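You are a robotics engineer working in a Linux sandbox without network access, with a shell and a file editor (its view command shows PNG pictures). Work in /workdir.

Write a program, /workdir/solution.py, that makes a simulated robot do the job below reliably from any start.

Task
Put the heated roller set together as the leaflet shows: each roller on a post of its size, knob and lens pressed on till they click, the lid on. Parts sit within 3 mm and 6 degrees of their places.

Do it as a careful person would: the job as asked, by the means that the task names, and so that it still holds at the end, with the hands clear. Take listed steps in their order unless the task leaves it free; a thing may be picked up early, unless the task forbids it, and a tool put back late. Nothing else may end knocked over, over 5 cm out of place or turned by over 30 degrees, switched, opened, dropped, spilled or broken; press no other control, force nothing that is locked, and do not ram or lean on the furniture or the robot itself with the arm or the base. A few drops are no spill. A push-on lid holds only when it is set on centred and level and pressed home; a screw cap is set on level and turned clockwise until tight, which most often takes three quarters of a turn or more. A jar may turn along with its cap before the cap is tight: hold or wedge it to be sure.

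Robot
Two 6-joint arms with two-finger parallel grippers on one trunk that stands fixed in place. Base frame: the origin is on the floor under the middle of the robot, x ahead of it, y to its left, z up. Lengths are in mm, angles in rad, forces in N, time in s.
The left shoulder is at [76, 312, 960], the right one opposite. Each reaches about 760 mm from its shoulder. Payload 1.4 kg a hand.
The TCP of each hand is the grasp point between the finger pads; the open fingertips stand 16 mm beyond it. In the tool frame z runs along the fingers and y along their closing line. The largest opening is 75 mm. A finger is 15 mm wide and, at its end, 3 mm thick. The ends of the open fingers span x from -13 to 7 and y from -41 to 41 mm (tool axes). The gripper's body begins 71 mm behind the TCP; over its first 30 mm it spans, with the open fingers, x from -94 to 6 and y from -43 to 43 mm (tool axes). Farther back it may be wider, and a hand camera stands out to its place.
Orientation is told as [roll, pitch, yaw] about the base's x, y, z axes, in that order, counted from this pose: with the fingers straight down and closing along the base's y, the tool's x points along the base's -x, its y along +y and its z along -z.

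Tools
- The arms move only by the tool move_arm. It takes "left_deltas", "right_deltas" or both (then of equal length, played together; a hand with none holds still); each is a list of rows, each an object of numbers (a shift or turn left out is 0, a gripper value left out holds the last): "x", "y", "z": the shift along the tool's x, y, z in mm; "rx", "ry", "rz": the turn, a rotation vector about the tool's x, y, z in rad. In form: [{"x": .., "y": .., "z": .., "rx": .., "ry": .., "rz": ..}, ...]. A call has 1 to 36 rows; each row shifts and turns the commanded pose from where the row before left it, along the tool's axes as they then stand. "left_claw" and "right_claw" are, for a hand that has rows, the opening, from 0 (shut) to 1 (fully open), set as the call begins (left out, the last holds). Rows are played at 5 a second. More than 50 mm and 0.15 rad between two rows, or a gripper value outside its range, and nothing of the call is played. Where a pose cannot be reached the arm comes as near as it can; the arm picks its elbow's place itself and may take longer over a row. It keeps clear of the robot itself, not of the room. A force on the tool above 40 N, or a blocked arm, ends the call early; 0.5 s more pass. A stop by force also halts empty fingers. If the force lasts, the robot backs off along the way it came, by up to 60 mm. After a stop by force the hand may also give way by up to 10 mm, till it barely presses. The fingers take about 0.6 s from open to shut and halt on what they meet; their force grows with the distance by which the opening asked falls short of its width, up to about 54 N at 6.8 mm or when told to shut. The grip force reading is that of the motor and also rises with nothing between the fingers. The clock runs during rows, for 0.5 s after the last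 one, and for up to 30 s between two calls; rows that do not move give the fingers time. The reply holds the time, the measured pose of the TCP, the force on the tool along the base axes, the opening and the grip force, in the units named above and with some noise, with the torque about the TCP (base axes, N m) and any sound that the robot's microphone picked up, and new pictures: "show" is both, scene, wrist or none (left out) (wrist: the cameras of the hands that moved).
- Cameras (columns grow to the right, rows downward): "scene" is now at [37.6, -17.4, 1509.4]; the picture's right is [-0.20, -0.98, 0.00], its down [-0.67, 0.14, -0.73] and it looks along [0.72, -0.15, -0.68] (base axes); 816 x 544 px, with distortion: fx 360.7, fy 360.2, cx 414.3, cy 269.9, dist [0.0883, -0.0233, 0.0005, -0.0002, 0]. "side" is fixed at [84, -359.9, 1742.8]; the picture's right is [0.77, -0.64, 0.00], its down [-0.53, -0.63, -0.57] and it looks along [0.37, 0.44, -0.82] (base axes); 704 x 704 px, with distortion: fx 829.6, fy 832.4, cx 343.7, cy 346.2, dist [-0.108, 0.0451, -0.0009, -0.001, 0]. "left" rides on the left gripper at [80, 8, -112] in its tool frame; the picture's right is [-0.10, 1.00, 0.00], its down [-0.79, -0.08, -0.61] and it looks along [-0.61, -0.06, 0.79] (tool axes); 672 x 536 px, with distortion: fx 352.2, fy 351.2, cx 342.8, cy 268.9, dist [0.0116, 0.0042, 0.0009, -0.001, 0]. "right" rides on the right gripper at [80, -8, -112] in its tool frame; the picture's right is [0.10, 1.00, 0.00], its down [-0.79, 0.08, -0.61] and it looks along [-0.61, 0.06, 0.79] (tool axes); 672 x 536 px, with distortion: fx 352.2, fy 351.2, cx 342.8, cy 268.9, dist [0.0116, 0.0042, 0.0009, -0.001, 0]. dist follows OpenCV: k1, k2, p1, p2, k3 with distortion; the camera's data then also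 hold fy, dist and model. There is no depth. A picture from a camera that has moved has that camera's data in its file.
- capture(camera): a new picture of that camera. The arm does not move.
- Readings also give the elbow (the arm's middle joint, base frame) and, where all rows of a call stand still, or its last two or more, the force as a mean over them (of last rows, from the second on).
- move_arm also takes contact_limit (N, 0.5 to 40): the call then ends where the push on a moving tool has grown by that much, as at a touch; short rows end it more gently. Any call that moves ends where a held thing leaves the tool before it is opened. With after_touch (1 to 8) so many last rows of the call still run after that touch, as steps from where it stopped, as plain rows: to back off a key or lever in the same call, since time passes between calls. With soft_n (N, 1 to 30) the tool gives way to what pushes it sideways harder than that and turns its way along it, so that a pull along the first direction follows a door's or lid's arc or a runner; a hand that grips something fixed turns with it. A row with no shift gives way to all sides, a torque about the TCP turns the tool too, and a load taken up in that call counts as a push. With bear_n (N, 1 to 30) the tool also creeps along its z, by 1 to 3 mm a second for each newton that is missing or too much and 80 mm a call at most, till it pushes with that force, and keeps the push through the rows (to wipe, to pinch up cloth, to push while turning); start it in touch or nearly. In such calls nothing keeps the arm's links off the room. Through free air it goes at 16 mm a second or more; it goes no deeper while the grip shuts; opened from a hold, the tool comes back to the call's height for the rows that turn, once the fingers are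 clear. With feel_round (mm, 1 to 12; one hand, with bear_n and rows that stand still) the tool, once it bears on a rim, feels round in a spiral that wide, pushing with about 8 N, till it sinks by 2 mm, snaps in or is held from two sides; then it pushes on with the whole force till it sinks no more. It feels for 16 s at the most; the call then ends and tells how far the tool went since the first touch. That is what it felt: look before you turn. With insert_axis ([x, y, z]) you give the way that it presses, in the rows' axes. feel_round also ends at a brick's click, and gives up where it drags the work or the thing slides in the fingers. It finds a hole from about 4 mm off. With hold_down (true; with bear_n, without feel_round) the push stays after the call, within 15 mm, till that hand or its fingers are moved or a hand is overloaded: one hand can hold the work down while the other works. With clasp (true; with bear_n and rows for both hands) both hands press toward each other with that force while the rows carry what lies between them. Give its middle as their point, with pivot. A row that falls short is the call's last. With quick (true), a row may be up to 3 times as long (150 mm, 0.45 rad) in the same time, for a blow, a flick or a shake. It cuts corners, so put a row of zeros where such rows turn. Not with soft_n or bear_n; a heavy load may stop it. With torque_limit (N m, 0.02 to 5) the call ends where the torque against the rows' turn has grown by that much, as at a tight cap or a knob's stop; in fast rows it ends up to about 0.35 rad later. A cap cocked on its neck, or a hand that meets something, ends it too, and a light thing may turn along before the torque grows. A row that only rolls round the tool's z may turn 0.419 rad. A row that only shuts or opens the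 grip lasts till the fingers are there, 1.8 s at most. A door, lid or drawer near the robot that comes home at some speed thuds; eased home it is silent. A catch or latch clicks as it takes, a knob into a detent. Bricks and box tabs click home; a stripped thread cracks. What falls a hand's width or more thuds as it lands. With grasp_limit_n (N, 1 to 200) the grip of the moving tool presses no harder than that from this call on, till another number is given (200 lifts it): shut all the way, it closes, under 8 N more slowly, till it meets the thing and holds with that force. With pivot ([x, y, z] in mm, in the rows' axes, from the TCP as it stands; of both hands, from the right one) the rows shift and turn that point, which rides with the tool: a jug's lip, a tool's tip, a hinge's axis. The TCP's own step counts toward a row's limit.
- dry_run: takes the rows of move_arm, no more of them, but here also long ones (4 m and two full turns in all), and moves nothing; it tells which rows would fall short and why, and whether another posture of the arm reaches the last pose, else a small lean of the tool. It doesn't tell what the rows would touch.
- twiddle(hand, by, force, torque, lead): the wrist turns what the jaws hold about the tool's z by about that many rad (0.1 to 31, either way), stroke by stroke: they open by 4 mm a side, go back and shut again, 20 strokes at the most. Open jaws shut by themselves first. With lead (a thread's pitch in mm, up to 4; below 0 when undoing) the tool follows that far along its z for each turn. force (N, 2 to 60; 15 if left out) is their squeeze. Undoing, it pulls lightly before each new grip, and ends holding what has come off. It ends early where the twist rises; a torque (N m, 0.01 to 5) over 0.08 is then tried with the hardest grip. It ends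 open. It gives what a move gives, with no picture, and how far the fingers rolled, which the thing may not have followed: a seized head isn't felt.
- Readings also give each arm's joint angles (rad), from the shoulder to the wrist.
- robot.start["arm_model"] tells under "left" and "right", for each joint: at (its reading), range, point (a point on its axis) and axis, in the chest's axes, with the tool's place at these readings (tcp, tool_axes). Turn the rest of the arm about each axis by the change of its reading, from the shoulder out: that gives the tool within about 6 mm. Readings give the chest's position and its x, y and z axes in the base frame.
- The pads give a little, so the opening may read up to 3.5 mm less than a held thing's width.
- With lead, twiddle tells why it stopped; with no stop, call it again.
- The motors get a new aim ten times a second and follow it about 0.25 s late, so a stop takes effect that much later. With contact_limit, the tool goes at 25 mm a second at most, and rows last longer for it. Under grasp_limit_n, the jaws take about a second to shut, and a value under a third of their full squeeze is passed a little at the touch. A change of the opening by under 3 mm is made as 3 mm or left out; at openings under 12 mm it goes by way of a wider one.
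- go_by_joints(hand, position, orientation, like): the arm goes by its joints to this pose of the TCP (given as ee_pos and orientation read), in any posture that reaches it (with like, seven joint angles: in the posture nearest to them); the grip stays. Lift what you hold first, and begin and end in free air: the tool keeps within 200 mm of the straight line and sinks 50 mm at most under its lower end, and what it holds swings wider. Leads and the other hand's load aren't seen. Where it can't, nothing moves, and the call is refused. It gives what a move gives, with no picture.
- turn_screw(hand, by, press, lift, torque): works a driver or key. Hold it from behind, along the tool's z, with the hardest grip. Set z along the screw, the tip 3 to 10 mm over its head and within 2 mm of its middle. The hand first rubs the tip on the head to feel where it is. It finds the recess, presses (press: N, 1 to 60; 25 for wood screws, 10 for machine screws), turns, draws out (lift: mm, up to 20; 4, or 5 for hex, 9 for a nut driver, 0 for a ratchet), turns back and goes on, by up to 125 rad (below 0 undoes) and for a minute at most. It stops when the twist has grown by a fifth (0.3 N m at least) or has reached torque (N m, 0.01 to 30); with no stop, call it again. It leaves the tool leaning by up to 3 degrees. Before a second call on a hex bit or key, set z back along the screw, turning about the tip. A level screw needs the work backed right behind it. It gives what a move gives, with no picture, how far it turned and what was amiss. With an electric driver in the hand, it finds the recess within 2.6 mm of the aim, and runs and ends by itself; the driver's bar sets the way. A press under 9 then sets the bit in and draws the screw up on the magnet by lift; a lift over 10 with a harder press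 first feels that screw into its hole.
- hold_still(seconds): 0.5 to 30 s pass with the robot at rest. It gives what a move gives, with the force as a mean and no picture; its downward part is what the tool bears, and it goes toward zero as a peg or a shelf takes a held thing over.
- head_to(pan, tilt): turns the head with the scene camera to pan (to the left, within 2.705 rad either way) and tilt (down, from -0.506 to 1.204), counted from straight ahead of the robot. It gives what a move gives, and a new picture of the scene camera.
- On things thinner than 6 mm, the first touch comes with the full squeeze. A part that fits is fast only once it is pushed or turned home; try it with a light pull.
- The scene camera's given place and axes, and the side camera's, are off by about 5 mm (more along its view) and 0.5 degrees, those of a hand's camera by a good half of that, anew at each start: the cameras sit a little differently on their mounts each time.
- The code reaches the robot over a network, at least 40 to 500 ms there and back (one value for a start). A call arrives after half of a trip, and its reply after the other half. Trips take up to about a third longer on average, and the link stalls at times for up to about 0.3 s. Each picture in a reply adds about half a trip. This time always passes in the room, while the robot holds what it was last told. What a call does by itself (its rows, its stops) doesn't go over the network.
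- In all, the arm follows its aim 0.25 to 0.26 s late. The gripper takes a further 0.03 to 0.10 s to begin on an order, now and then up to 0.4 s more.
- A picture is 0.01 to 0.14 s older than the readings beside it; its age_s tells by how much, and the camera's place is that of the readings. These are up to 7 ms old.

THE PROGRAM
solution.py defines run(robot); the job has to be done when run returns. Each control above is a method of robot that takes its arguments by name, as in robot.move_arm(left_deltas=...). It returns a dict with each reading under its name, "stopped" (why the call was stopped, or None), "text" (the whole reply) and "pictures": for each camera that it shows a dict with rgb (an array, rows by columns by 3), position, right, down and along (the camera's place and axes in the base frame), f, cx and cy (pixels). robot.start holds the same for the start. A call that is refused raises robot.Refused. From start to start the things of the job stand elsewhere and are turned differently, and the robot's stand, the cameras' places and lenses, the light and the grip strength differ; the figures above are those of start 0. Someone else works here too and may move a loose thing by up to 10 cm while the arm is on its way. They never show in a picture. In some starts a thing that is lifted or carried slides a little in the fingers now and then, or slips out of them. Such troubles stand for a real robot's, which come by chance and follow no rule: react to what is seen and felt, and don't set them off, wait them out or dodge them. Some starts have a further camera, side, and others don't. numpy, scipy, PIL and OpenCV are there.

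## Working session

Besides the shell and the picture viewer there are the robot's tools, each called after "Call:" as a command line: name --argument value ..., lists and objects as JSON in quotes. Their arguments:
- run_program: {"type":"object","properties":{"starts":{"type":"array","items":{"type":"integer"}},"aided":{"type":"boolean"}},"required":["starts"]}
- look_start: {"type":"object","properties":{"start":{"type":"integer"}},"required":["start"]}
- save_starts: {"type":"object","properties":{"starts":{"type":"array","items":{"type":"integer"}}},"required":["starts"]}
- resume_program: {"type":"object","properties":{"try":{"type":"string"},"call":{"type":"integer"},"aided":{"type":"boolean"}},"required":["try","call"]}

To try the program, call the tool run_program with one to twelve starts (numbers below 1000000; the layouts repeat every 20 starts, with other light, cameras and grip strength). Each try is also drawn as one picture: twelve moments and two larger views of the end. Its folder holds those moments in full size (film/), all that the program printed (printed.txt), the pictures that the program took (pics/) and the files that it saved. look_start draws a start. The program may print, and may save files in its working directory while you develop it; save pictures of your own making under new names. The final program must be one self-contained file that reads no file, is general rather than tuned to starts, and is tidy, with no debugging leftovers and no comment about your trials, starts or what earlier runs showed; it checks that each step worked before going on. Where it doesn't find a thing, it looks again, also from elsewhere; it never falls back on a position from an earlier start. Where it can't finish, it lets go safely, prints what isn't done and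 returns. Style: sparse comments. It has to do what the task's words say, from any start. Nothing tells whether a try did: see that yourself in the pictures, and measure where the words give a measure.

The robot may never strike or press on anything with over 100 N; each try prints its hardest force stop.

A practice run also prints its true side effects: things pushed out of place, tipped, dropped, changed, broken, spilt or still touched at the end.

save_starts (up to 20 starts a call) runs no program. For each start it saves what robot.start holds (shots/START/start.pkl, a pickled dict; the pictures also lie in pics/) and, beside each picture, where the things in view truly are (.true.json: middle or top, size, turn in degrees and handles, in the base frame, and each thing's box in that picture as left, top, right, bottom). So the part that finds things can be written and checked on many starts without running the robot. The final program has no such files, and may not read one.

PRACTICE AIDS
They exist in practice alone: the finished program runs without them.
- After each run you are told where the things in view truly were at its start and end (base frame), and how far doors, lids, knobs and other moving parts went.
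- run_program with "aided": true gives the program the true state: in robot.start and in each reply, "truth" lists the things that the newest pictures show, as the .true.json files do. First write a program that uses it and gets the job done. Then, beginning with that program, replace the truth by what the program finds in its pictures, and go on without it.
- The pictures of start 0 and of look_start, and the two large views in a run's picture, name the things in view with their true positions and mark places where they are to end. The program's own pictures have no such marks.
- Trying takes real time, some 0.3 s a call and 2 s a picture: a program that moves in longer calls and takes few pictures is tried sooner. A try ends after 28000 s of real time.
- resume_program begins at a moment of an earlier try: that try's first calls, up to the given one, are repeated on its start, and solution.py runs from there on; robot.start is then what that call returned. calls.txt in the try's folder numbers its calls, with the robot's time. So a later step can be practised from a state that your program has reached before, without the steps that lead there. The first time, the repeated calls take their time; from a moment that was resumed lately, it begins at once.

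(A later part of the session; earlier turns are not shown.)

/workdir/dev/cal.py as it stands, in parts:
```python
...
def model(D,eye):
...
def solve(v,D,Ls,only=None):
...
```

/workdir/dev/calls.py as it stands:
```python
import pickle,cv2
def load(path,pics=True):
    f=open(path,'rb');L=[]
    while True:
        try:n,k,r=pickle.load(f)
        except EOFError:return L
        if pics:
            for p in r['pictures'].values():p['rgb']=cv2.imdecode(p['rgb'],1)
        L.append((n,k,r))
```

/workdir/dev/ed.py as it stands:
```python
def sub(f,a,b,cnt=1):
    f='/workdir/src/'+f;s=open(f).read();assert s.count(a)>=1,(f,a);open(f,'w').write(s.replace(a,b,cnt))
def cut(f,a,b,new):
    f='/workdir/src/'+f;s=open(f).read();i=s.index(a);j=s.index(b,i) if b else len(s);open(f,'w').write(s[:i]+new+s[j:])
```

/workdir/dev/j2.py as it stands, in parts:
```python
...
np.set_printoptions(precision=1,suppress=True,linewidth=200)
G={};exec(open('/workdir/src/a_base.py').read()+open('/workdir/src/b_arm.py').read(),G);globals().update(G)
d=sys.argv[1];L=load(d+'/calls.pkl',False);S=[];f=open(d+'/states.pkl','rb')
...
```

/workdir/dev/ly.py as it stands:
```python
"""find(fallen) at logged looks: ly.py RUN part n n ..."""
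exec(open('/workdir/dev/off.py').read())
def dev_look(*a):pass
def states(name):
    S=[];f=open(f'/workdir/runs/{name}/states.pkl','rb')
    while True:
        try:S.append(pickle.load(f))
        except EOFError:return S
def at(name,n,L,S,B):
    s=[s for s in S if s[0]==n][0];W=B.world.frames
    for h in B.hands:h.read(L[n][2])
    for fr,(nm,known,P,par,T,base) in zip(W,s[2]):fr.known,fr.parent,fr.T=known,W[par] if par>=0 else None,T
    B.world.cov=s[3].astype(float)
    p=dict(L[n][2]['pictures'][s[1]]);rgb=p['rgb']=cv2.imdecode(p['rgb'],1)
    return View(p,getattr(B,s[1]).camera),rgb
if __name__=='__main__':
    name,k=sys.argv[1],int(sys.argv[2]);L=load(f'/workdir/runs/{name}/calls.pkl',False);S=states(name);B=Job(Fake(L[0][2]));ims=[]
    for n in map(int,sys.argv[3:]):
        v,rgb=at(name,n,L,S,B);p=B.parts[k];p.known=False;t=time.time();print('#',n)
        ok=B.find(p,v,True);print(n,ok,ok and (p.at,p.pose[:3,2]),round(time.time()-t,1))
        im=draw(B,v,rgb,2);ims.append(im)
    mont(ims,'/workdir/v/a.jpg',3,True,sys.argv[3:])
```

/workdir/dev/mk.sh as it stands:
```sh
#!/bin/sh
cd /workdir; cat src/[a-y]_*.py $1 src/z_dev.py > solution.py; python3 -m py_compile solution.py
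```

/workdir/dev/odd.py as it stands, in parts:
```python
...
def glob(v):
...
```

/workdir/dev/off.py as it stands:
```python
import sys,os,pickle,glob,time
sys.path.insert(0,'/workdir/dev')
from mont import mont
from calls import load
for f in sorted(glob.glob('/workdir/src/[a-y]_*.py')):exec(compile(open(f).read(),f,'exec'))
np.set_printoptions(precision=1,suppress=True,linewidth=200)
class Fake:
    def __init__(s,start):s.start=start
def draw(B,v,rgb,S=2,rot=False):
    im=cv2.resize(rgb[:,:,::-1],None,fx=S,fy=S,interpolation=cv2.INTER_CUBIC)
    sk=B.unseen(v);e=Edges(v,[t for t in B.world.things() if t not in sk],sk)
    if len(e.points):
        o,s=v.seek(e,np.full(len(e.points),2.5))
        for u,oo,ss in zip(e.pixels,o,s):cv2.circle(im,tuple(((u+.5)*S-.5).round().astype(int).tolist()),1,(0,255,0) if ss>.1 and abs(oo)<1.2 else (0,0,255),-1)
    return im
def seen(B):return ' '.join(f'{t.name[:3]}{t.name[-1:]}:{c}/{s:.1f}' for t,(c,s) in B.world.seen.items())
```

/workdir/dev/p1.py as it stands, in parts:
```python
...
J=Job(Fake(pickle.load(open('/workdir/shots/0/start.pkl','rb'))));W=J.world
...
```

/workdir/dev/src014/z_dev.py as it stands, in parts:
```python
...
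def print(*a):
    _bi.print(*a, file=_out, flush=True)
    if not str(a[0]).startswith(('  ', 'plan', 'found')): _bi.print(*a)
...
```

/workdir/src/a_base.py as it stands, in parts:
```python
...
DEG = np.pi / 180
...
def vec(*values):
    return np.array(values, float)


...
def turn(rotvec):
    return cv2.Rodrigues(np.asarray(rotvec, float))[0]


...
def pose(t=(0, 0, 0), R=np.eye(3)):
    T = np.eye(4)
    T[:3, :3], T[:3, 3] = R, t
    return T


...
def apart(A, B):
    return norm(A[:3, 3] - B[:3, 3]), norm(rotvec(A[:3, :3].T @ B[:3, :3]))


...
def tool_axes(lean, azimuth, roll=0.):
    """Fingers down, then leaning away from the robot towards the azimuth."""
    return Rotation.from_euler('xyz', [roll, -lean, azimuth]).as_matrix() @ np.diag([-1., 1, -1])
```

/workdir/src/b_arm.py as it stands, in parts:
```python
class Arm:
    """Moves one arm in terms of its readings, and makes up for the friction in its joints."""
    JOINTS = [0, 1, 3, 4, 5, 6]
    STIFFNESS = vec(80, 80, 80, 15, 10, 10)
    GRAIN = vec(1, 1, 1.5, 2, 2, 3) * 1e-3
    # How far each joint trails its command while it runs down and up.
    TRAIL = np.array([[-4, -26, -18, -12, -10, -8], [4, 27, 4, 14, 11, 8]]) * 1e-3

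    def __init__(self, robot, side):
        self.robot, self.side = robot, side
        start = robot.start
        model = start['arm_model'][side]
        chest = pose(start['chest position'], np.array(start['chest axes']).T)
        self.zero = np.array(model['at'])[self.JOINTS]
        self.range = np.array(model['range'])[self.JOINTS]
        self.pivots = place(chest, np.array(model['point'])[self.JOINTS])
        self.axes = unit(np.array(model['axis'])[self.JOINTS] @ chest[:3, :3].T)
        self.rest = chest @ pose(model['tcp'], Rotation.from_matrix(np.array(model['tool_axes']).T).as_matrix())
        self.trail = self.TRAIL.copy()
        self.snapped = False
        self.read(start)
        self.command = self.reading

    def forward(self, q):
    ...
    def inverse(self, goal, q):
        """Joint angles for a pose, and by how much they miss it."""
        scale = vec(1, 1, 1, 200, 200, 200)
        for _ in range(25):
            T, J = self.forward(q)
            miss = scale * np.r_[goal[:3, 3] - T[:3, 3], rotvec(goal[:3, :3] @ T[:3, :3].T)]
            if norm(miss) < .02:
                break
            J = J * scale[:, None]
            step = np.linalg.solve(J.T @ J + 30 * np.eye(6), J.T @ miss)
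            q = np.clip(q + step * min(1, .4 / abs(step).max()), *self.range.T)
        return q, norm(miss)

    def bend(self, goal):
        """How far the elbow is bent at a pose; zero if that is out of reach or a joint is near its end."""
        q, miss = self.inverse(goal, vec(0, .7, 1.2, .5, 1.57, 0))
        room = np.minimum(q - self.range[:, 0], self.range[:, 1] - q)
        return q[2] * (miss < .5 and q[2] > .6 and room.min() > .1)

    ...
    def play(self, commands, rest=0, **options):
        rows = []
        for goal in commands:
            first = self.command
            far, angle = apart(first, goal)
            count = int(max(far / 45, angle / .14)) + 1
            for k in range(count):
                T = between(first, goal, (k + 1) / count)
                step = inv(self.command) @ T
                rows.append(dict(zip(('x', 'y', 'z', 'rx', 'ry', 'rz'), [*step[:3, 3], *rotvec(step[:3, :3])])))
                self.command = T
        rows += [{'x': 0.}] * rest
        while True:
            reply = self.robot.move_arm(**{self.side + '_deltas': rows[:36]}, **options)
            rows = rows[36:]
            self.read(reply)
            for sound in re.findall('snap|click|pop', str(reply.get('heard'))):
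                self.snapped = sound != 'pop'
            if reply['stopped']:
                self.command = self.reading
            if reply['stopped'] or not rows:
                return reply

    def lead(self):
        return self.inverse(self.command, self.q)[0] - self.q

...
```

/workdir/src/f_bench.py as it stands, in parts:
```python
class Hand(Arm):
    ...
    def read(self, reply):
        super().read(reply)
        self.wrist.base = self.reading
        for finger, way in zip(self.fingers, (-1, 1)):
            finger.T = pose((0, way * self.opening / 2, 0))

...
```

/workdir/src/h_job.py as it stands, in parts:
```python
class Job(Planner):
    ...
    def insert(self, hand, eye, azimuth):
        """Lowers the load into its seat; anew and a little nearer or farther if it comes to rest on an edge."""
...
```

View /workdir/v/a.jpg

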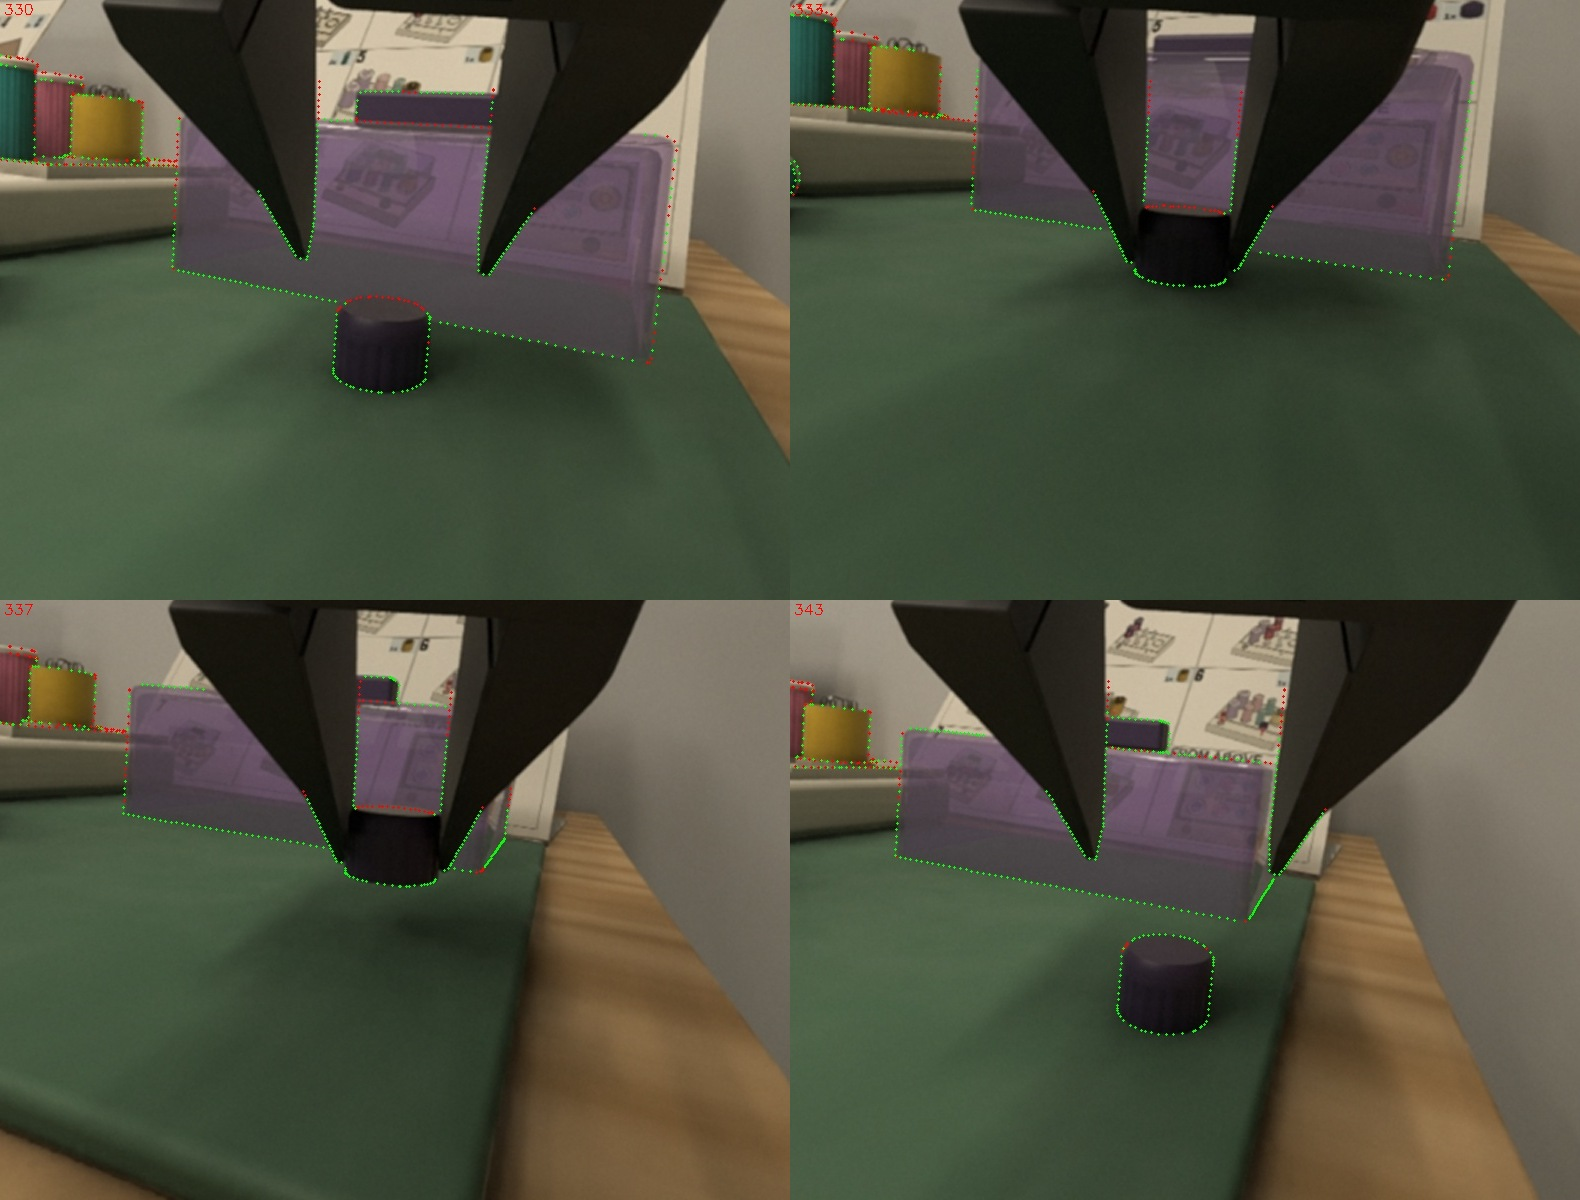

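```bash
cd /workdir; python3 - <<'EOF'
import sys,numpy as np
sys.path.insert(0,'dev')
from calls import load
L=load('runs/022_start0/calls.pkl',False)
for i in (881,882,883,884):
    n,k,r=L[i];print(i,{a:len(b) if isinstance(b,list) else b for a,b in k.items()});print('\n'.join(l for l in r['text'].split('\n') if not l.startswith(('left_o','left_f','left_g','chest','head','truth')))[:1200]);print(r['stopped'])
EOF
tail -5 runs/022_start0/calls.txt
```

```text
881 {'right_deltas': 1, 'show': 'wrist'}
clock: 1975.9
left_ee_pos: [287.5, 357.0, 1014.6]
left_mean force: [-0.35, -0.33, -0.86]
left_joint angles: [-0.216, -0.122, 0.0, 1.787, 1.311, 1.56, -0.197]
left_elbow: [47.9, 297.1, 1221.9]
right_ee_pos: [520.2, -150.5, 955.9]
right_orientation: [-0.071, -0.21, 0.387]
right_force: [2.5, 0.8, 0.3]
right_mean force: [2.62, 1.21, 0.49]
right_ft_torque: [-0.04, 0.02, -0.05]
right_opening: 74.9
right_grasp_force: 0.1
right_joint angles: [0.34, 1.023, 0.0, 0.372, 1.534, 1.632, -0.047]
right_elbow: [291.0, -218.0, 1098.1]
right joints allow a turn about the tool's z of: [0.0, -1.92]
None
882 {'right_deltas': 6, 'right_claw': 1.0}
clock: 1978.5
left_ee_pos: [287.5, 356.8, 1014.6]
left_joint angles: [-0.216, -0.122, 0.0, 1.787, 1.311, 1.56, -0.199]
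left_elbow: [47.9, 297.1, 1221.9]
right_ee_pos: [528.0, -147.4, 975.8]
right_orientation: [-0.071, -0.283, 0.389]
right_force: [-2.7, -0.5, -0.3]
right_ft_torque: [-0.02, -0.05, -0.04]
right_opening: 74.9
right_grasp_force: 0.0
right_joint angles: [0.339, 1.005, 0.0, 0.323, 1.527, 1.628, -0.047]
right_elbow: [289.0, -219.0, 1100.9]
right hand out of reach, approached as far as the arm can: row 1 (row 1: joint 4 at its end (1 is at the shoulder); short by 11.0 mm and 0.035 rad)
right joints allow a turn about the tool's z of: [2.094, -1.92]
None
883 {'right_deltas': 20}
clock: 1980.9
left_ee_pos: [287.6, 356.9, 1014.7]
left_joint angles: [-0.216, -0.122, 0.0, 1.787, 1.311, 1.56, -0.199]
left_elbow: [47.9, 297.1, 1221.9]
right_ee_pos: [523.7, -149.0, 958.8]
right_orientation: [-0.07, -0.228, 0.389]
right_force: [2.3, 1.2, -0.1]
right_ft_torque: [-0.05, 0.02, 0.02]
right_opening: 74.9
right_grasp_force: 0.0
right_joint angles: [0.339, 1.037, 0.0, 0.33, 1.543, 1.628, -0.049]
right_elbow: [293.0, -218.1, 1094.0]
right hand out of reach, approached as far as the arm can: row 1 (row 1: joint 4 at its end (1 is at the shoulder); short by 34.0 mm and 0.052 rad)
right joints allow a turn about the tool's z of: [2.094, -1.92]
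None
884 {'right_deltas': 24}
clock: 1982.1
left_ee_pos: [287.6, 356.9, 1014.8]
left_joint angles: [-0.216, -0.122, 0.0, 1.785, 1.311, 1.56, -0.199]
left_elbow: [47.9, 297.1, 1221.9]
right_ee_pos: [523.8, -148.0, 960.2]
right_orientation: [-0.069, -0.234, 0.391]
right_force: [-0.5, 0.3, -1.5]
right_ft_torque: [-0.03, -0.02, -0.02]
right_opening: 74.9
right_grasp_force: 0.0
right_joint angles: [0.34, 1.031, 0.0, 0.335, 1.536, 1.628, -0.049]
right_elbow: [292.0, -218.1, 1095.9]
right hand out of reach, approached as far as the arm can: row 1 (row 1: joint 4 at its end (1 is at the shoulder); short by 42.0 mm and 0.035 rad)
right joints allow a turn about the tool's z of: [2.094, -1.92]
None
880 1974.8 s move_arm
881 1975.9 s move_arm
882 1978.5 s move_arm
883 1980.9 s move_arm
884 1982.1 s move_arm
```

```bash
cd /workdir; cat > /tmp/t.py <<'EOF'
exec(open('/workdir/dev/ly.py').read().split("if __name__")[0])
np.set_printoptions(precision=3,suppress=True)
name='022_start0';L=load(f'/workdir/runs/{name}/calls.pkl',False);S=states(name);B=Job(Fake(L[0][2]));h=B.right
print(h.range.T)
for i in range(1,885):
    _,k,r=L[i]
    for row in k.get('right_deltas',[]):
        h.command=h.command@pose([row.get(a,0) for a in 'xyz'],turn([row.get('r'+a,0) for a in 'xyz']))
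    h.read(r)
    if r['stopped'] and 'right_deltas' in k:h.command=h.reading
    if i>868:print(i,h.command[:3,3],h.reading[:3,3],'q',h.q,'real',np.array(r['right_joint angles'])[h.JOINTS][1:4],'cmd',h.inverse(h.command,h.q)[0][1:4],'bend',h.bend(h.command))
EOF
python3 /tmp/t.py; grep -l "out of reach" runs/*/printed.txt | head; python3 - <<'EOF'
import sys,pickle,glob
for d in sorted(glob.glob('/workdir/runs/0[12][24]_*')):
    f=open(d+'/calls.pkl','rb');i=-1;o=[]
    while True:
        try:n,k,r=pickle.load(f)
        except Exception:break
        i+=1
        if 'out of reach' in r.get('text',''):o.append((i,[l for l in r['text'].split('\n') if 'out of reach' in l][0].split('can:')[1][:110]))
    print(d.split('/')[-1],len(o),o[:3])
EOF
```

```text
[[-2.583 -1.536  0.035 -1.536  0.035 -2.059]
 [ 3.019  2.059  3.054  1.536  3.107  2.059]]
869 [ 282.896 -375.269 1003.788] [ 283.1 -374.1 1004.7] q [-0.269 -0.076  1.789  1.322  1.569 -0.285] real [-0.075  1.787  1.323] cmd [-0.071  1.789  1.322] bend 1.789113512304506
870 [ 660.204 -103.093  879.253] [ 653.  -105.9  883.8] q [0.37  0.938 1.018 0.383 1.826 0.213] real [0.937 1.019 0.382] cmd [0.969 0.988 0.367] bend 0.988361938379935
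871 [ 660.204 -103.093  879.253] [ 653.3 -105.7  884.1] q [0.37  0.937 1.02  0.38  1.825 0.212] real [0.937 1.019 0.38 ] cmd [0.969 0.988 0.367] bend 0.988361938379935
872 [ 667.727 -107.689  847.705] [ 662.5 -107.9  853.5] q [0.371 1.01  1.014 0.308 1.859 0.201] real [1.009 1.016 0.305] cmd [1.038 0.992 0.292] bend 0.9923917506724869
873 [ 667.727 -107.689  847.705] [ 662.8 -108.   853.7] q [0.37  1.009 1.016 0.305 1.86  0.201] real [1.009 1.016 0.305] cmd [1.038 0.992 0.292] bend 0.9923917506724869
874 [ 659.108 -111.53   811.688] [ 661.5 -109.4  830. ] q [0.372 1.037 1.058 0.24  1.869 0.199] real [1.038 1.054 0.243] cmd [1.071 1.056 0.232] bend 1.055772096756179
875 [ 659.108 -111.53   811.688] [ 660.8 -108.9  827.7] q [0.373 1.039 1.062 0.236 1.868 0.2  ] real [1.038 1.061 0.236] cmd [1.071 1.056 0.232] bend 1.055772096756179
876 [ 659.108 -111.53   811.688] [ 660.8 -108.9  827.7] q [0.373 1.039 1.062 0.236 1.868 0.2  ] real [1.038 1.061 0.236] cmd [1.071 1.056 0.232] bend 1.055772096756179
877 [ 664.732 -109.324  896.835] [ 655.4 -112.1  862.4] q [0.371 1.004 0.963 0.414 1.871 0.202] real [1.004 0.963 0.414] cmd [0.97  0.927 0.418] bend 0.9271040705335822
878 [ 661.138 -113.082  880.012] [ 651.  -115.3  854.2] q [0.351 0.992 1.004 0.402 1.807 0.23 ] real [0.993 1.    0.405] cmd [0.957 1.002 0.371] bend 1.0017910919522275
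879 [ 661.138 -113.082  880.012] [ 650.7 -114.1  853.5] q [0.353 0.996 0.997 0.409 1.809 0.229] real [0.997 0.995 0.41 ] cmd [0.957 1.002 0.371] bend 1.0017910919522275
880 [ 518.758 -152.028  953.929] [ 519.8 -150.4  955.1] q [ 0.34   1.023  0.375  1.534  1.632 -0.047] real [1.023 0.375 1.534] cmd [0.784 0.831 1.231] bend 0.8308402328676716
881 [ 518.758 -152.028  953.929] [ 520.2 -150.5  955.9] q [ 0.34   1.017  0.385  1.527  1.632 -0.047] real [1.023 0.372 1.534] cmd [0.784 0.831 1.231] bend 0.8308402328676716
882 [ 543.2   -145.659  905.796] [ 528.  -147.4  975.8] q [ 0.339  1.003  0.33   1.522  1.628 -0.048] real [1.005 0.323 1.527] cmd [0.651 1.29  0.698] bend 1.2904654231194332
883 [ 276.186 -368.583 1010.842] [ 523.7 -149.   958.8] q [ 0.34   1.034  0.339  1.536  1.629 -0.049] real [1.037 0.33  1.543] cmd [-0.181  1.852  1.279] bend 1.8522755819400918
884 [ 276.186 -368.583 1010.842] [ 523.8 -148.   960.2] q [ 0.341  1.021  0.359  1.525  1.628 -0.049] real [1.031 0.335 1.536] cmd [-0.181  1.852  1.279] bend 1.8522766381553792
012_start1 0 []
012_start2 5 [(319, ' row 10 (row 10: the arm would meet the other arm; short by 5.0 mm and 0.017 rad)'), (321, ' row 1 (row 1: the arm would meet the other arm; short by 37.0 mm and 0.07 rad)'), (323, ' row 3 (row 3: the arm would meet the other arm; short by 8.0 mm and 0.017 rad)')]
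012_start4 4 [(368, ' row 9 (row 9: the arm would meet the other arm; short by 9.0 mm and 0.017 rad)'), (370, " row 4 (row 4: the arm can't take that pose from this posture; short by 23.0 mm and 0.035 rad)"), (371, " row 2 (row 2: the arm can't take that pose from this posture; short by 9.0 mm and 0.017 rad)")]
012_start5 0 []
012_start6 0 []
012_start7 0 []
014_start20 0 []
014_start21 0 []
014_start22 0 []
014_start23 1 [(340, " row 19 (row 19: the arm can't take that pose from this posture; short by 7.0 mm and 0.0 rad)")]
014_start24 0 []
014_start25 0 []
014_start26 0 []
014_start27 0 []
014_start28 0 []
014_start29 0 []
014_start30 0 []
014_start31 0 []
022_start0 4 [(879, " row 1 (row 1: the arm can't take that pose from this posture; short by 0.0 mm and 0.07 rad)"), (882, ' row 1 (row 1: joint 4 at its end (1 is at the shoulder); short by 11.0 mm and 0.035 rad)'), (883, ' row 1 (row 1: joint 4 at its end (1 is at the shoulder); short by 34.0 mm and 0.052 rad)')]
022_start13 0 []
022_start3 0 []
022_start8 0 []
```

```bash
cd /workdir; python3 - <<'EOF'
import sys,numpy as np
sys.path.insert(0,'dev')
from calls import load
L=load('runs/022_start0/calls.pkl',False)
print([k for k in L[882][2] if k not in L[880][2]]);print(L[879][2]['text'][-500:] if 'truth' not in L[879][2]['text'] else [l for l in L[879][2]['text'].split('\n') if 'reach' in l])
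EOF
cat > /tmp/t.py <<'EOF'
exec(open('/workdir/dev/ly.py').read().split("if __name__")[0])
np.set_printoptions(precision=3,suppress=True)
for name,side,a,b in(('014_start23','right',338,346),('014_start23','left',338,346),('012_start2','right',317,326),('012_start4','right',366,373)):
  L=load(f'/workdir/runs/{name}/calls.pkl',False);B=Job(Fake(L[0][2]));h=getattr(B,side);print(name,side)
  for i in range(1,min(b,len(L))):
    _,k,r=L[i]
    for row in k.get(side+'_deltas',[]):
        h.command=h.command@pose([row.get(a,0) for a in 'xyz'],turn([row.get('r'+a,0) for a in 'xyz']))
    h.read(r)
    if r['stopped'] and side+'_deltas' in k:h.command=h.reading
    if i>a and side+'_deltas' in k:print(i,len(k[side+'_deltas']),round(r['clock']-L[i-1][2]['clock'],1),h.command[:3,3].round(),h.reading[:3,3].round(),'q',h.q,'lead',h.lead(),[l[-75:] for l in r['text'].split('\n') if 'reach' in l])
EOF
python3 /tmp/t.py; grep -h "commanded pose" runs/*/log.txt | cut -c1-60 | sed 's/#[0-9]*//; s/row [0-9]*//' | sort | uniq -c
```

```text
['right hand out of reach, approached as far as the arm can']
, -0.02]
right_opening: 74.9
right_grasp_force: 0.1
right_joint angles: [0.353, 0.997, 0.0, 0.995, 0.41, 1.808, 0.229]
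right_elbow: [286.9, -217.0, 1103.0]
right hand out of reach, approached as far as the arm can: row 1 (row 1: the arm can't take that pose from this posture; short by 0.0 mm and 0.07 rad)
right joints allow a turn about the tool's z of: [1.745, -2.269]
chest position: [0.2, 0.0, 960.3]
chest axes: [[1.0, 0.0, 0.0], [0.0, 1.0, 0.0], [0.0, 0.0, 1.0]]
head pan, tilt: [-0.206, 0.75]
014_start23 right
341 22 5.2 [515.  14. 996.] [ 516.   10. 1002.] q [ 0.56   0.726  0.841  0.922  1.384 -0.234] lead [ 0.002  0.012  0.004 -0.008 -0.017 -0.011] []
342 1 0.8 [515.  14. 996.] [ 516.   10. 1002.] q [ 0.56   0.726  0.842  0.922  1.384 -0.234] lead [ 0.002  0.012  0.003 -0.008 -0.017 -0.011] []
014_start23 left
339 1 0.8 [532. -63. 830.] [538. -68. 832.] q [0.687 1.002 1.029 0.452 1.773 0.358] lead [ 0.006 -0.011  0.022  0.011  0.024 -0.011] []
340 21 5.1 [650. 166. 962.] [651. 162. 956.] q [0.243 1.137 0.267 1.066 1.682 0.239] lead [-0.01  -0.021  0.016  0.003 -0.018 -0.011] ["he arm can't take that pose from this posture; short by 7.0 mm and 0.0 rad)"]
343 5 2.4 [646. 167. 963.] [640. 166. 931.] q [0.241 0.917 0.792 0.765 1.681 0.23 ] lead [-0.009 -0.053  0.006 -0.026 -0.019 -0.009] []
344 4 1.4 [645. 168. 947.] [639. 166. 932.] q [0.241 0.954 0.706 0.84  1.677 0.229] lead [-0.01  -0.002 -0.038  0.004 -0.015 -0.007] []
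345 4 1.7 [652. 171. 952.] [649. 165. 944.] q [0.241 1.065 0.452 0.972 1.69  0.23 ] lead [-0.01   0.001 -0.023  0.006  0.004 -0.005] []
012_start2 right
318 1 0.8 [514.   9. 923.] [515.   7. 923.] q [ 0.57   0.769  1.047  0.76   1.421 -0.255] lead [ 0.002 -0.016  0.033 -0.033 -0.007 -0.   ] []
012_start4 right
367 1 0.9 [497.  19. 936.] [496.  18. 932.] q [ 0.569  0.684  1.18   0.669  1.328 -0.168] lead [ 0.    -0.014  0.017 -0.025 -0.004 -0.004] []
     15     STOPPED stopped in  (left hand): the arm was b
     16     STOPPED stopped in  (left hand): the arm was bl
      2     STOPPED stopped in  (left hand): the held thing
      2     STOPPED stopped in  (right hand): the arm was 
      1     STOPPED stopped in  (right hand): the force on
      1     STOPPED stopped in  (right hand): the force on 
```

```bash
cd /workdir; cat > /tmp/x.py <<'EOF'
RESUME=[('014_start25',120)]
def TEST(job):
    h=job.right;R=job.robot
    def raw(d,n=1,rest=2,**o):
        d=h.reading[:3,:3].T@vec(*d)
        r=R.move_arm(right_deltas=[dict(zip('xyz',d))]*n+[{'x':0.}]*rest,**o);h.read(r)
        print('raw',n,o,h.reading[:3,3],h.q*57,[l for l in r['text'].split('\n') if 'reach' in l or 'stopped' in l or 'touch' in l],r['clock'])
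    print(h.reading[:3,3],h.command[:3,3])
    raw((0,0,30),3)
    raw((30,0,0),14)
    raw((0,0,0))
    raw((-30,0,0),2)
    raw((-30,0,0),2)
    raw((-5,0,0),3,contact_limit=.5)
    raw((0,0,0))
    raw((0,0,5),3,contact_limit=.5)
    raw((0,0,0))
    raw((0,0,-5),3,contact_limit=.5)
    raw((0,0,0))
    raw((0,0,0),soft_n=1)
    r=R.hold_still(seconds=.5);print(r['text'][-300:])
EOF
cat dev/res.py /tmp/x.py > /tmp/xx.py; dev/mk.sh /tmp/xx.py
```

```text
(no output)
```

Call:
resume_program --try "014_start25" --call 120

```text
start 25: the program ran to its end; ended at 286 s after 13 calls; force stops 0; side effects: none; picture: runs/023_start25/film.png
truly, at the start (base frame, mm): large roller middle [503.0, 257.0, 779.0], turned 180.0 degrees; large roller middle [503.0, 187.0, 779.0], turned 180.0 degrees; medium roller middle [503.0, 119.0, 779.0], turned 180.0 degrees; medium roller middle [503.0, 55.0, 779.0], turned 180.0 degrees; small roller middle [503.0, -45.0, 779.0], turned 180.0 degrees; small roller middle [503.0, -103.0, 779.0], turned 180.0 degrees; pin cup middle [503.0, -197.0, 774.0], turned 180.0 degrees; roller lid middle [661.0, -110.0, 793.0], turned -90.0 degrees; heat knob middle [553.0, -140.0, 757.0], turned 180.0 degrees; lamp lens middle [563.0, -200.0, 758.0], turned 180.0 degrees; green work board middle [575.0, 25.0, 744.0], turned -90.0 degrees; roller heater middle [638.0, 160.0, 791.0], turned -90.0 degrees
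truly, at the end (base frame, mm): large roller middle [625.0, 228.0, 815.0], turned 178.0 degrees; large roller middle [685.0, 228.0, 815.0], turned -172.0 degrees; medium roller middle [624.0, 178.0, 815.0], turned -159.0 degrees; medium roller middle [685.0, 178.0, 815.0], turned -151.0 degrees; small roller middle [685.0, 134.0, 815.0], turned -147.0 degrees; small roller middle [475.0, -86.0, 761.0], turned -136.0 degrees; pin cup middle [503.0, -197.0, 774.0], turned 180.0 degrees; roller lid middle [661.0, -110.0, 793.0], turned -90.0 degrees; heat knob middle [553.0, -140.0, 757.0], turned 180.0 degrees; lamp lens middle [563.0, -200.0, 758.0], turned 180.0 degrees; green work board middle [575.0, 25.0, 744.0], turned -90.0 degrees; roller heater middle [638.0, 160.0, 791.0], turned -90.0 degrees
resumed 014_start25 120
[ 441.5 -115.2  881.2] [ 445.  -112.2  879.6]
raw 3 {} [ 446.5 -113.3  960.4] [25.2 30.6 68.8 64.1 88.2 -0.9] [] 270.1
raw 14 {} [ 525.5 -111.7  970. ] [21.8 57.8 18.9 84.4 88.  -4.3] ['right hand out of reach, approached as far as the arm can: row 3 (row 3: joint 4 at its end (1 is at the shoulder); short by 17.0 mm and 0.0 rad)'] 271.4
raw 1 {} [ 523.5 -112.5  971.2] [21.8 58.5 17.2 85.9 88.1 -4.3] [] 272.6
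raw 2 {} [ 454.4 -117.   963.5] [24.5 33.4 63.7 67.5 88.2 -2.7] [] 274.1
raw 2 {} [ 400.1 -113.7  965.9] [28.2 20.6 82.2 60.8 88.9  0.9] [] 275.6
raw 3 {'contact_limit': 0.5} [ 396.  -116.1  961.4] [28.1 20.3 83.6 60.5 88.8  1. ] ["stopped in row 2 (right hand): the force on the tool changed by as much as was asked; the commanded pose now lies on the row's line, as far along as the tool got"] 276.7
raw 1 {} [ 396.1 -116.   961.5] [28.1 20.3 83.5 60.6 88.8  1. ] [] 277.9
raw 3 {'contact_limit': 0.5} [ 398.3 -115.   977.4] [28.1 20.3 79.9 63.5 88.8  1. ] [] 279.6
raw 1 {} [ 398.3 -114.9  977.5] [28.1 20.3 79.9 63.5 88.8  1. ] [] 280.9
raw 3 {'contact_limit': 0.5} [ 398.  -114.9  973.8] [28.1 20.2 80.9 62.6 88.8  0.9] ["stopped in row 4 (right hand): the force on the tool changed by as much as was asked; the commanded pose now lies on the row's line, as far along as the tool got"] 282.2
raw 1 {} [ 397.8 -114.9  973.9] [28.2 20.3 80.7 62.8 88.8  0.9] [] 283.6
raw 1 {'soft_n': 1} [ 397.9 -114.9  974. ] [28.1 20.2 80.8 62.7 88.8  0.9] [] 284.8
que: [0.01, -0.01, 0.02]
right_opening: 75.0
right_grasp_force: 0.1
right_joint angles: [0.494, 0.356, 0.0, 1.415, 1.101, 1.559, 0.017]
right_elbow: [158.9, -247.0, 1206.9]
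chest position: [0.1, 0.1, 960.0]
chest axes: [[1.0, 0.0, 0.0], [0.0, 1.0, 0.0], [0.0, 0.0, 1.0]]
head pan, tilt: [0.346, 0.78]
calls 13 clock 285.9 real 20 cpu 2
```

```bash
cd /workdir; python3 - <<'EOF'
exec(open('dev/ed.py').read())
f='b_arm.py'
sub(f,"""        self.range = np.array(model['range'])[self.JOINTS]
""","""        self.range = np.array(model['range'])[self.JOINTS]
        self.range[2, 0] = self.STRAIGHTEST
""")
sub(f,"""    JOINTS = [0, 1, 3, 4, 5, 6]
""","""    JOINTS = [0, 1, 3, 4, 5, 6]
    STRAIGHTEST = .4
""")
sub(f,"""            step = np.linalg.solve(J.T @ J + 30 * np.eye(6), J.T @ miss)
""","""            pull = J.T @ miss
            J *= np.where(pull < 0, q > self.range[:, 0], q < self.range[:, 1])
            step = np.linalg.solve(J.T @ J + 30 * np.eye(6), J.T @ miss)
""")
sub(f,"""            if reply['stopped']:
                self.command = self.reading
            if reply['stopped'] or not rows:
                return reply
""","""            if reply['stopped'] or 'out of reach' in reply['text']:
                self.command, rows = self.reading, []
            if not rows:
                return reply
""")
EOF
cat > /tmp/t.py <<'EOF'
exec(open('/workdir/dev/ly.py').read().split("if __name__")[0])
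np.set_printoptions(precision=2,suppress=True)
name='014_start25';L=load(f'/workdir/runs/{name}/calls.pkl',False);B=Job(Fake(L[0][2]));h=B.right
q=h.q
for x in list(range(380,680,22))+list(range(680,380,-22)):
    G=pose((x,-112,960),tool_axes(17*DEG,.3));q,m=h.inverse(G,q);T=h.forward(q)[0]
    print(x,q,round(m,1),T[:3,3]-G[:3,3],round(apart(T,G)[1]/DEG,1))
EOF
python3 /tmp/t.py; cat dev/p1.py
```

```text
380 [0.54 0.27 1.58 1.   1.64 0.23] 0.0 [-0.01  0.   -0.01] 0.0
402 [0.51 0.35 1.48 1.02 1.63 0.2 ] 0.0 [-0. -0. -0.] 0.0
424 [0.48 0.43 1.37 1.05 1.62 0.17] 0.0 [-0. -0. -0.] 0.0
446 [0.46 0.51 1.25 1.09 1.62 0.15] 0.0 [-0.01 -0.   -0.  ] 0.0
468 [0.43 0.61 1.1  1.14 1.61 0.13] 0.0 [-0.01 -0.   -0.01] 0.0
490 [0.41 0.71 0.93 1.21 1.6  0.11] 0.0 [-0. -0. -0.] 0.0
512 [0.4  0.85 0.68 1.31 1.6  0.09] 0.0 [-0. -0. -0.] 0.0
534 [0.38 1.01 0.4  1.42 1.59 0.07] 4.6 [-2.5  -1.   -1.42] 1.0
556 [0.36 1.02 0.4  1.37 1.59 0.06] 16.5 [-8.91 -3.41 -4.91] 3.6
578 [0.35 1.03 0.4  1.31 1.58 0.05] 28.4 [-15.38  -5.62  -8.18] 6.2
600 [0.34 1.04 0.4  1.25 1.58 0.03] 40.3 [-21.92  -7.67 -11.24] 8.9
622 [0.32 1.06 0.4  1.19 1.58 0.02] 52.3 [-28.59  -9.59 -14.1 ] 11.6
644 [0.31 1.07 0.4  1.13 1.57 0.01] 64.4 [-35.43 -11.42 -16.77] 14.3
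666 [0.3  1.08 0.4  1.06 1.57 0.  ] 76.5 [-42.5  -13.18 -19.28] 17.0
680 [ 0.29  1.09  0.4   1.03  1.57 -0.01] 84.3 [-47.15 -14.27 -20.78] 18.7
658 [0.31 1.23 0.4  1.37 1.57 0.  ] 77.9 [-113.77  -35.77 -108.52] 8.7
636 [0.32 1.01 0.4  1.21 1.58 0.01] 156.2 [-46.14 -15.08   7.14] 12.7
614 [0.33 1.21 0.4  1.48 1.58 0.03] 54.6 [-96.82 -32.9  -96.97] 13.9
592 [0.34 0.99 0.4  1.32 1.58 0.04] 142.8 [-30.98 -11.    10.43] 7.6
570 [0.35 1.2  0.4  1.54 1.59 0.05] 30.6 [-68.67 -25.38 -91.42] 16.6
548 [0.37 0.99 0.4  1.42 1.59 0.07] 121.6 [-14.89  -5.77   6.97] 1.9
526 [0.38 1.   0.4  1.44 1.6  0.08] 0.3 [-0.17 -0.07 -0.1 ] 0.1
504 [0.4  0.8  0.78 1.27 1.6  0.1 ] 0.0 [-0. -0. -0.] 0.0
482 [0.42 0.67 1.   1.18 1.61 0.12] 0.0 [-0. -0. -0.] 0.0
460 [0.44 0.57 1.16 1.12 1.61 0.14] 0.0 [-0. -0. -0.] 0.0
438 [0.46 0.48 1.3  1.07 1.62 0.16] 0.0 [-0.01 -0.   -0.  ] 0.0
416 [0.49 0.4  1.41 1.04 1.63 0.18] 0.0 [-0. -0. -0.] 0.0
394 [0.52 0.32 1.52 1.01 1.63 0.21] 0.0 [-0. -0. -0.] 0.0
from off import *
dev_look=lambda *a:None
J=Job(Fake(pickle.load(open('/workdir/shots/0/start.pkl','rb'))));W=J.world
for h in J.hands:h.drift()
W.put(J.table,None,pose(UP*748),0);W.put(J.heater,J.table,pose((638,160,0)),0)
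for p,xy in zip(J.parts,[(503,257),(503,187),(503,119),(503,55),(503,-45),(503,-103),(503,-197),(563,-200),(553,-140),(661,-110)]):W.put(p,J.table,pose((*xy,0)),0)
J.footprints=np.vstack([place(t.pose,t.solids[0].corners) for t in J.obstacles()])[:,:2]
print(J.left.pivots[1],J.left.home[:3,3])
for p in J.parts:
    for k in range(3):
        t=time.time();l,a,b,h,spot=J.plan(p);print('   t',round(time.time()-t,1))
        if spot is None:break
        W.put(p,J.table,inv(J.table.pose)@spot,0)
    if p is J.parts[-1]:
        for a in (10,0,-10):print(J.vantage(J.right,vec(654,160,799),380,27*DEG,a*DEG))
    W.put(p,J.heater,pose(p.seat),0)
for p in J.parts[:-1]:
    J.parts[-1].known=False
    print(p.name,[(h.side[0],T[:3,3].round().tolist(),round(J.hidden(h,T,p,p.at))) for h,T in list(J.lookouts(p,p.at))[:3]])
```

```bash
cd /workdir; python3 - <<'EOF'
exec(open('dev/ed.py').read())
f='b_arm.py'
sub(f,"""            pull = J.T @ miss
            J *= np.where(pull < 0, q > self.range[:, 0], q < self.range[:, 1])
            step = np.linalg.solve(J.T @ J + 30 * np.eye(6), J.T @ miss)
""","""            for _ in range(2):  # the second time without the joints that are at their ends
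                step = np.linalg.solve(J.T @ J + 30 * np.eye(6), J.T @ miss)
                J *= np.where(step < 0, q > self.range[:, 0], q < self.range[:, 1])
""")
EOF
python3 /tmp/t.py | sed -n '7,24p'; cd dev; python3 p1.py | head -32
```

```text
512 [0.4  0.85 0.68 1.31 1.6  0.09] 0.0 [-0. -0. -0.] 0.0
534 [0.38 1.01 0.4  1.42 1.59 0.07] 4.6 [-2.5  -1.   -1.42] 1.0
556 [0.36 1.02 0.4  1.37 1.59 0.06] 16.5 [-8.91 -3.41 -4.91] 3.6
578 [0.35 1.03 0.4  1.31 1.58 0.05] 28.4 [-15.38  -5.62  -8.18] 6.2
600 [0.34 1.04 0.4  1.25 1.58 0.03] 40.3 [-21.92  -7.67 -11.24] 8.9
622 [0.32 1.06 0.4  1.19 1.58 0.02] 52.3 [-28.59  -9.59 -14.1 ] 11.6
644 [0.31 1.07 0.4  1.13 1.57 0.01] 64.4 [-35.43 -11.42 -16.77] 14.3
666 [0.3  1.08 0.4  1.06 1.57 0.  ] 76.5 [-42.5  -13.18 -19.28] 17.0
680 [ 0.29  1.09  0.4   1.03  1.57 -0.01] 84.3 [-47.15 -14.27 -20.78] 18.7
658 [0.31 1.08 0.4  1.09 1.57 0.  ] 72.1 [-39.9  -12.54 -18.39] 16.0
636 [0.32 1.06 0.4  1.15 1.58 0.01] 60.0 [-32.92 -10.76 -15.82] 13.3
614 [0.33 1.05 0.4  1.21 1.58 0.03] 48.0 [-26.15  -8.91 -13.08] 10.6
592 [0.34 1.04 0.4  1.27 1.58 0.04] 36.0 [-19.53  -6.94 -10.15] 7.9
570 [0.35 1.03 0.4  1.33 1.59 0.05] 24.1 [-13.02  -4.84  -7.02] 5.3
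548 [0.37 1.01 0.4  1.39 1.59 0.07] 12.2 [-6.58 -2.56 -3.67] 2.6
526 [0.38 1.   0.4  1.44 1.6  0.08] 0.3 [-0.17 -0.07 -0.1 ] 0.1
504 [0.4  0.8  0.78 1.27 1.6  0.1 ] 0.0 [-0. -0. -0.] 0.0
482 [0.42 0.67 1.   1.18 1.61 0.12] 0.0 [-0. -0. -0.] 0.0
[ 76.6 311.6 960.3] [ 286.6  361.6 1010. ]
plan large roller left 0.7 [48.  -7.3 -7.8] False
   t 2.7
plan large roller left 0.1 [ 32.  -16.3  -8.7] False
   t 2.0
plan medium roller left 1.0 [ 48.  -24.3  -2.4] False
   t 2.1
plan medium roller left 0.5 [ 36.  -31.   -3.7] False
   t 1.9
plan small roller left 1.2 [ 52.  -39.9  -6.3] False
   t 2.4
plan small roller left 0.7 [ 40.  -44.2   2. ] False
   t 1.9
plan pin cup left 2.3 [ 56. -50.  24.] False
   t 3.1
plan lens right 4.4 [24.  12.8 36.4] (array([509.3,   7.9, 748. ]), -11)
   t 13.0
plan lens left 1.9 [ 20.  -35.1  -8.8] False
   t 4.0
plan knob right 2.0 [48.  19.7 39.6] False
   t 4.8
plan lid right 5.7 [ 48.    0.  -18.2] (array([539.3, -82.1, 748. ]), -18)
   t 4.3
plan lid left 1.3 [ 48.  -18.2  -0. ] False
   t 1.2
[[ -0.5  -0.8   0.4 511.6]
 [ -0.6   0.7   0.4   6.7]
 [ -0.6  -0.   -0.8 925.6]
 [  0.    0.    0.    1. ]]
[[ -0.6  -0.6   0.4 487.1]
 [ -0.5   0.8   0.4  33.8]
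 [ -0.6  -0.   -0.8 925.6]
```

```bash
cd /workdir; for s in 0 3 8 13; do grep -B8 -m3 "no hand can" runs/022_start$s/log.txt | grep "try" | sort -k8 | awk '$NF>0.6' | uniq | head -4; done; grep "try medium" runs/022_start3/log.txt | awk '$NF>0.6' | cut -c1-70 | head -12
```

```text
      try large roller [415.7 261.1 769. ] -8 59.0 0.95
      try large roller [415.7 261.2 769. ] -8 59.0 0.95
      try large roller [476.2 252.7 769.2] 172 85.0 0.86
      try large roller [476.2 252.6 769.2] 172 86.0 0.85
      try large roller [444.1 196.  765.9] 0 56.0 0.95
      try large roller [444.2 196.  765.9] 0 56.0 0.96
      try large roller [505.8 195.7 765.9] 180 84.0 0.95
      try large roller [505.8 195.7 765.9] 180 84.0 0.96
      try small roller [507.5 -48.7 761.5] 50 41.0 0.9
      try small roller [547.2  -1.6 761.5] -130 58.0 0.62
      try small roller [502.8 -19.9 762. ] 52 40.0 0.88
      try small roller [502.7 -19.7 762. ] 52 40.0 0.9
      try medium roller [548.1  58.5 762.4] 121 26.0 0.84
      try medium roller [516.7 112.1 762.3] -60 28.0 0.81
      try medium roller [516.7 112.1 762.3] -60 28.0 0.81
      try medium roller [548.1  58.5 762.4] 121 26.0 0.84
      try medium roller [515.  -18.7 762.6] 90 48.0 0.98
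      try medium roller [514.4  43.3 762.6] -89 67.0 0.73
      try medium roller [547.3  57.3 762. ] 120 23.0 0.77
      try medium roller [514.1  42.2 762.2] -89 54.0 0.93
      try medium roller [514.9 -19.6 762.3] 91 45.0 0.96
      try medium roller [514.9 -19.6 762.3] 91 45.0 0.96
      try medium roller [514.1  42.2 762.2] -89 54.0 0.93
      try medium roller [514.1  41.9 761.6] -90 44.0 0.93
```

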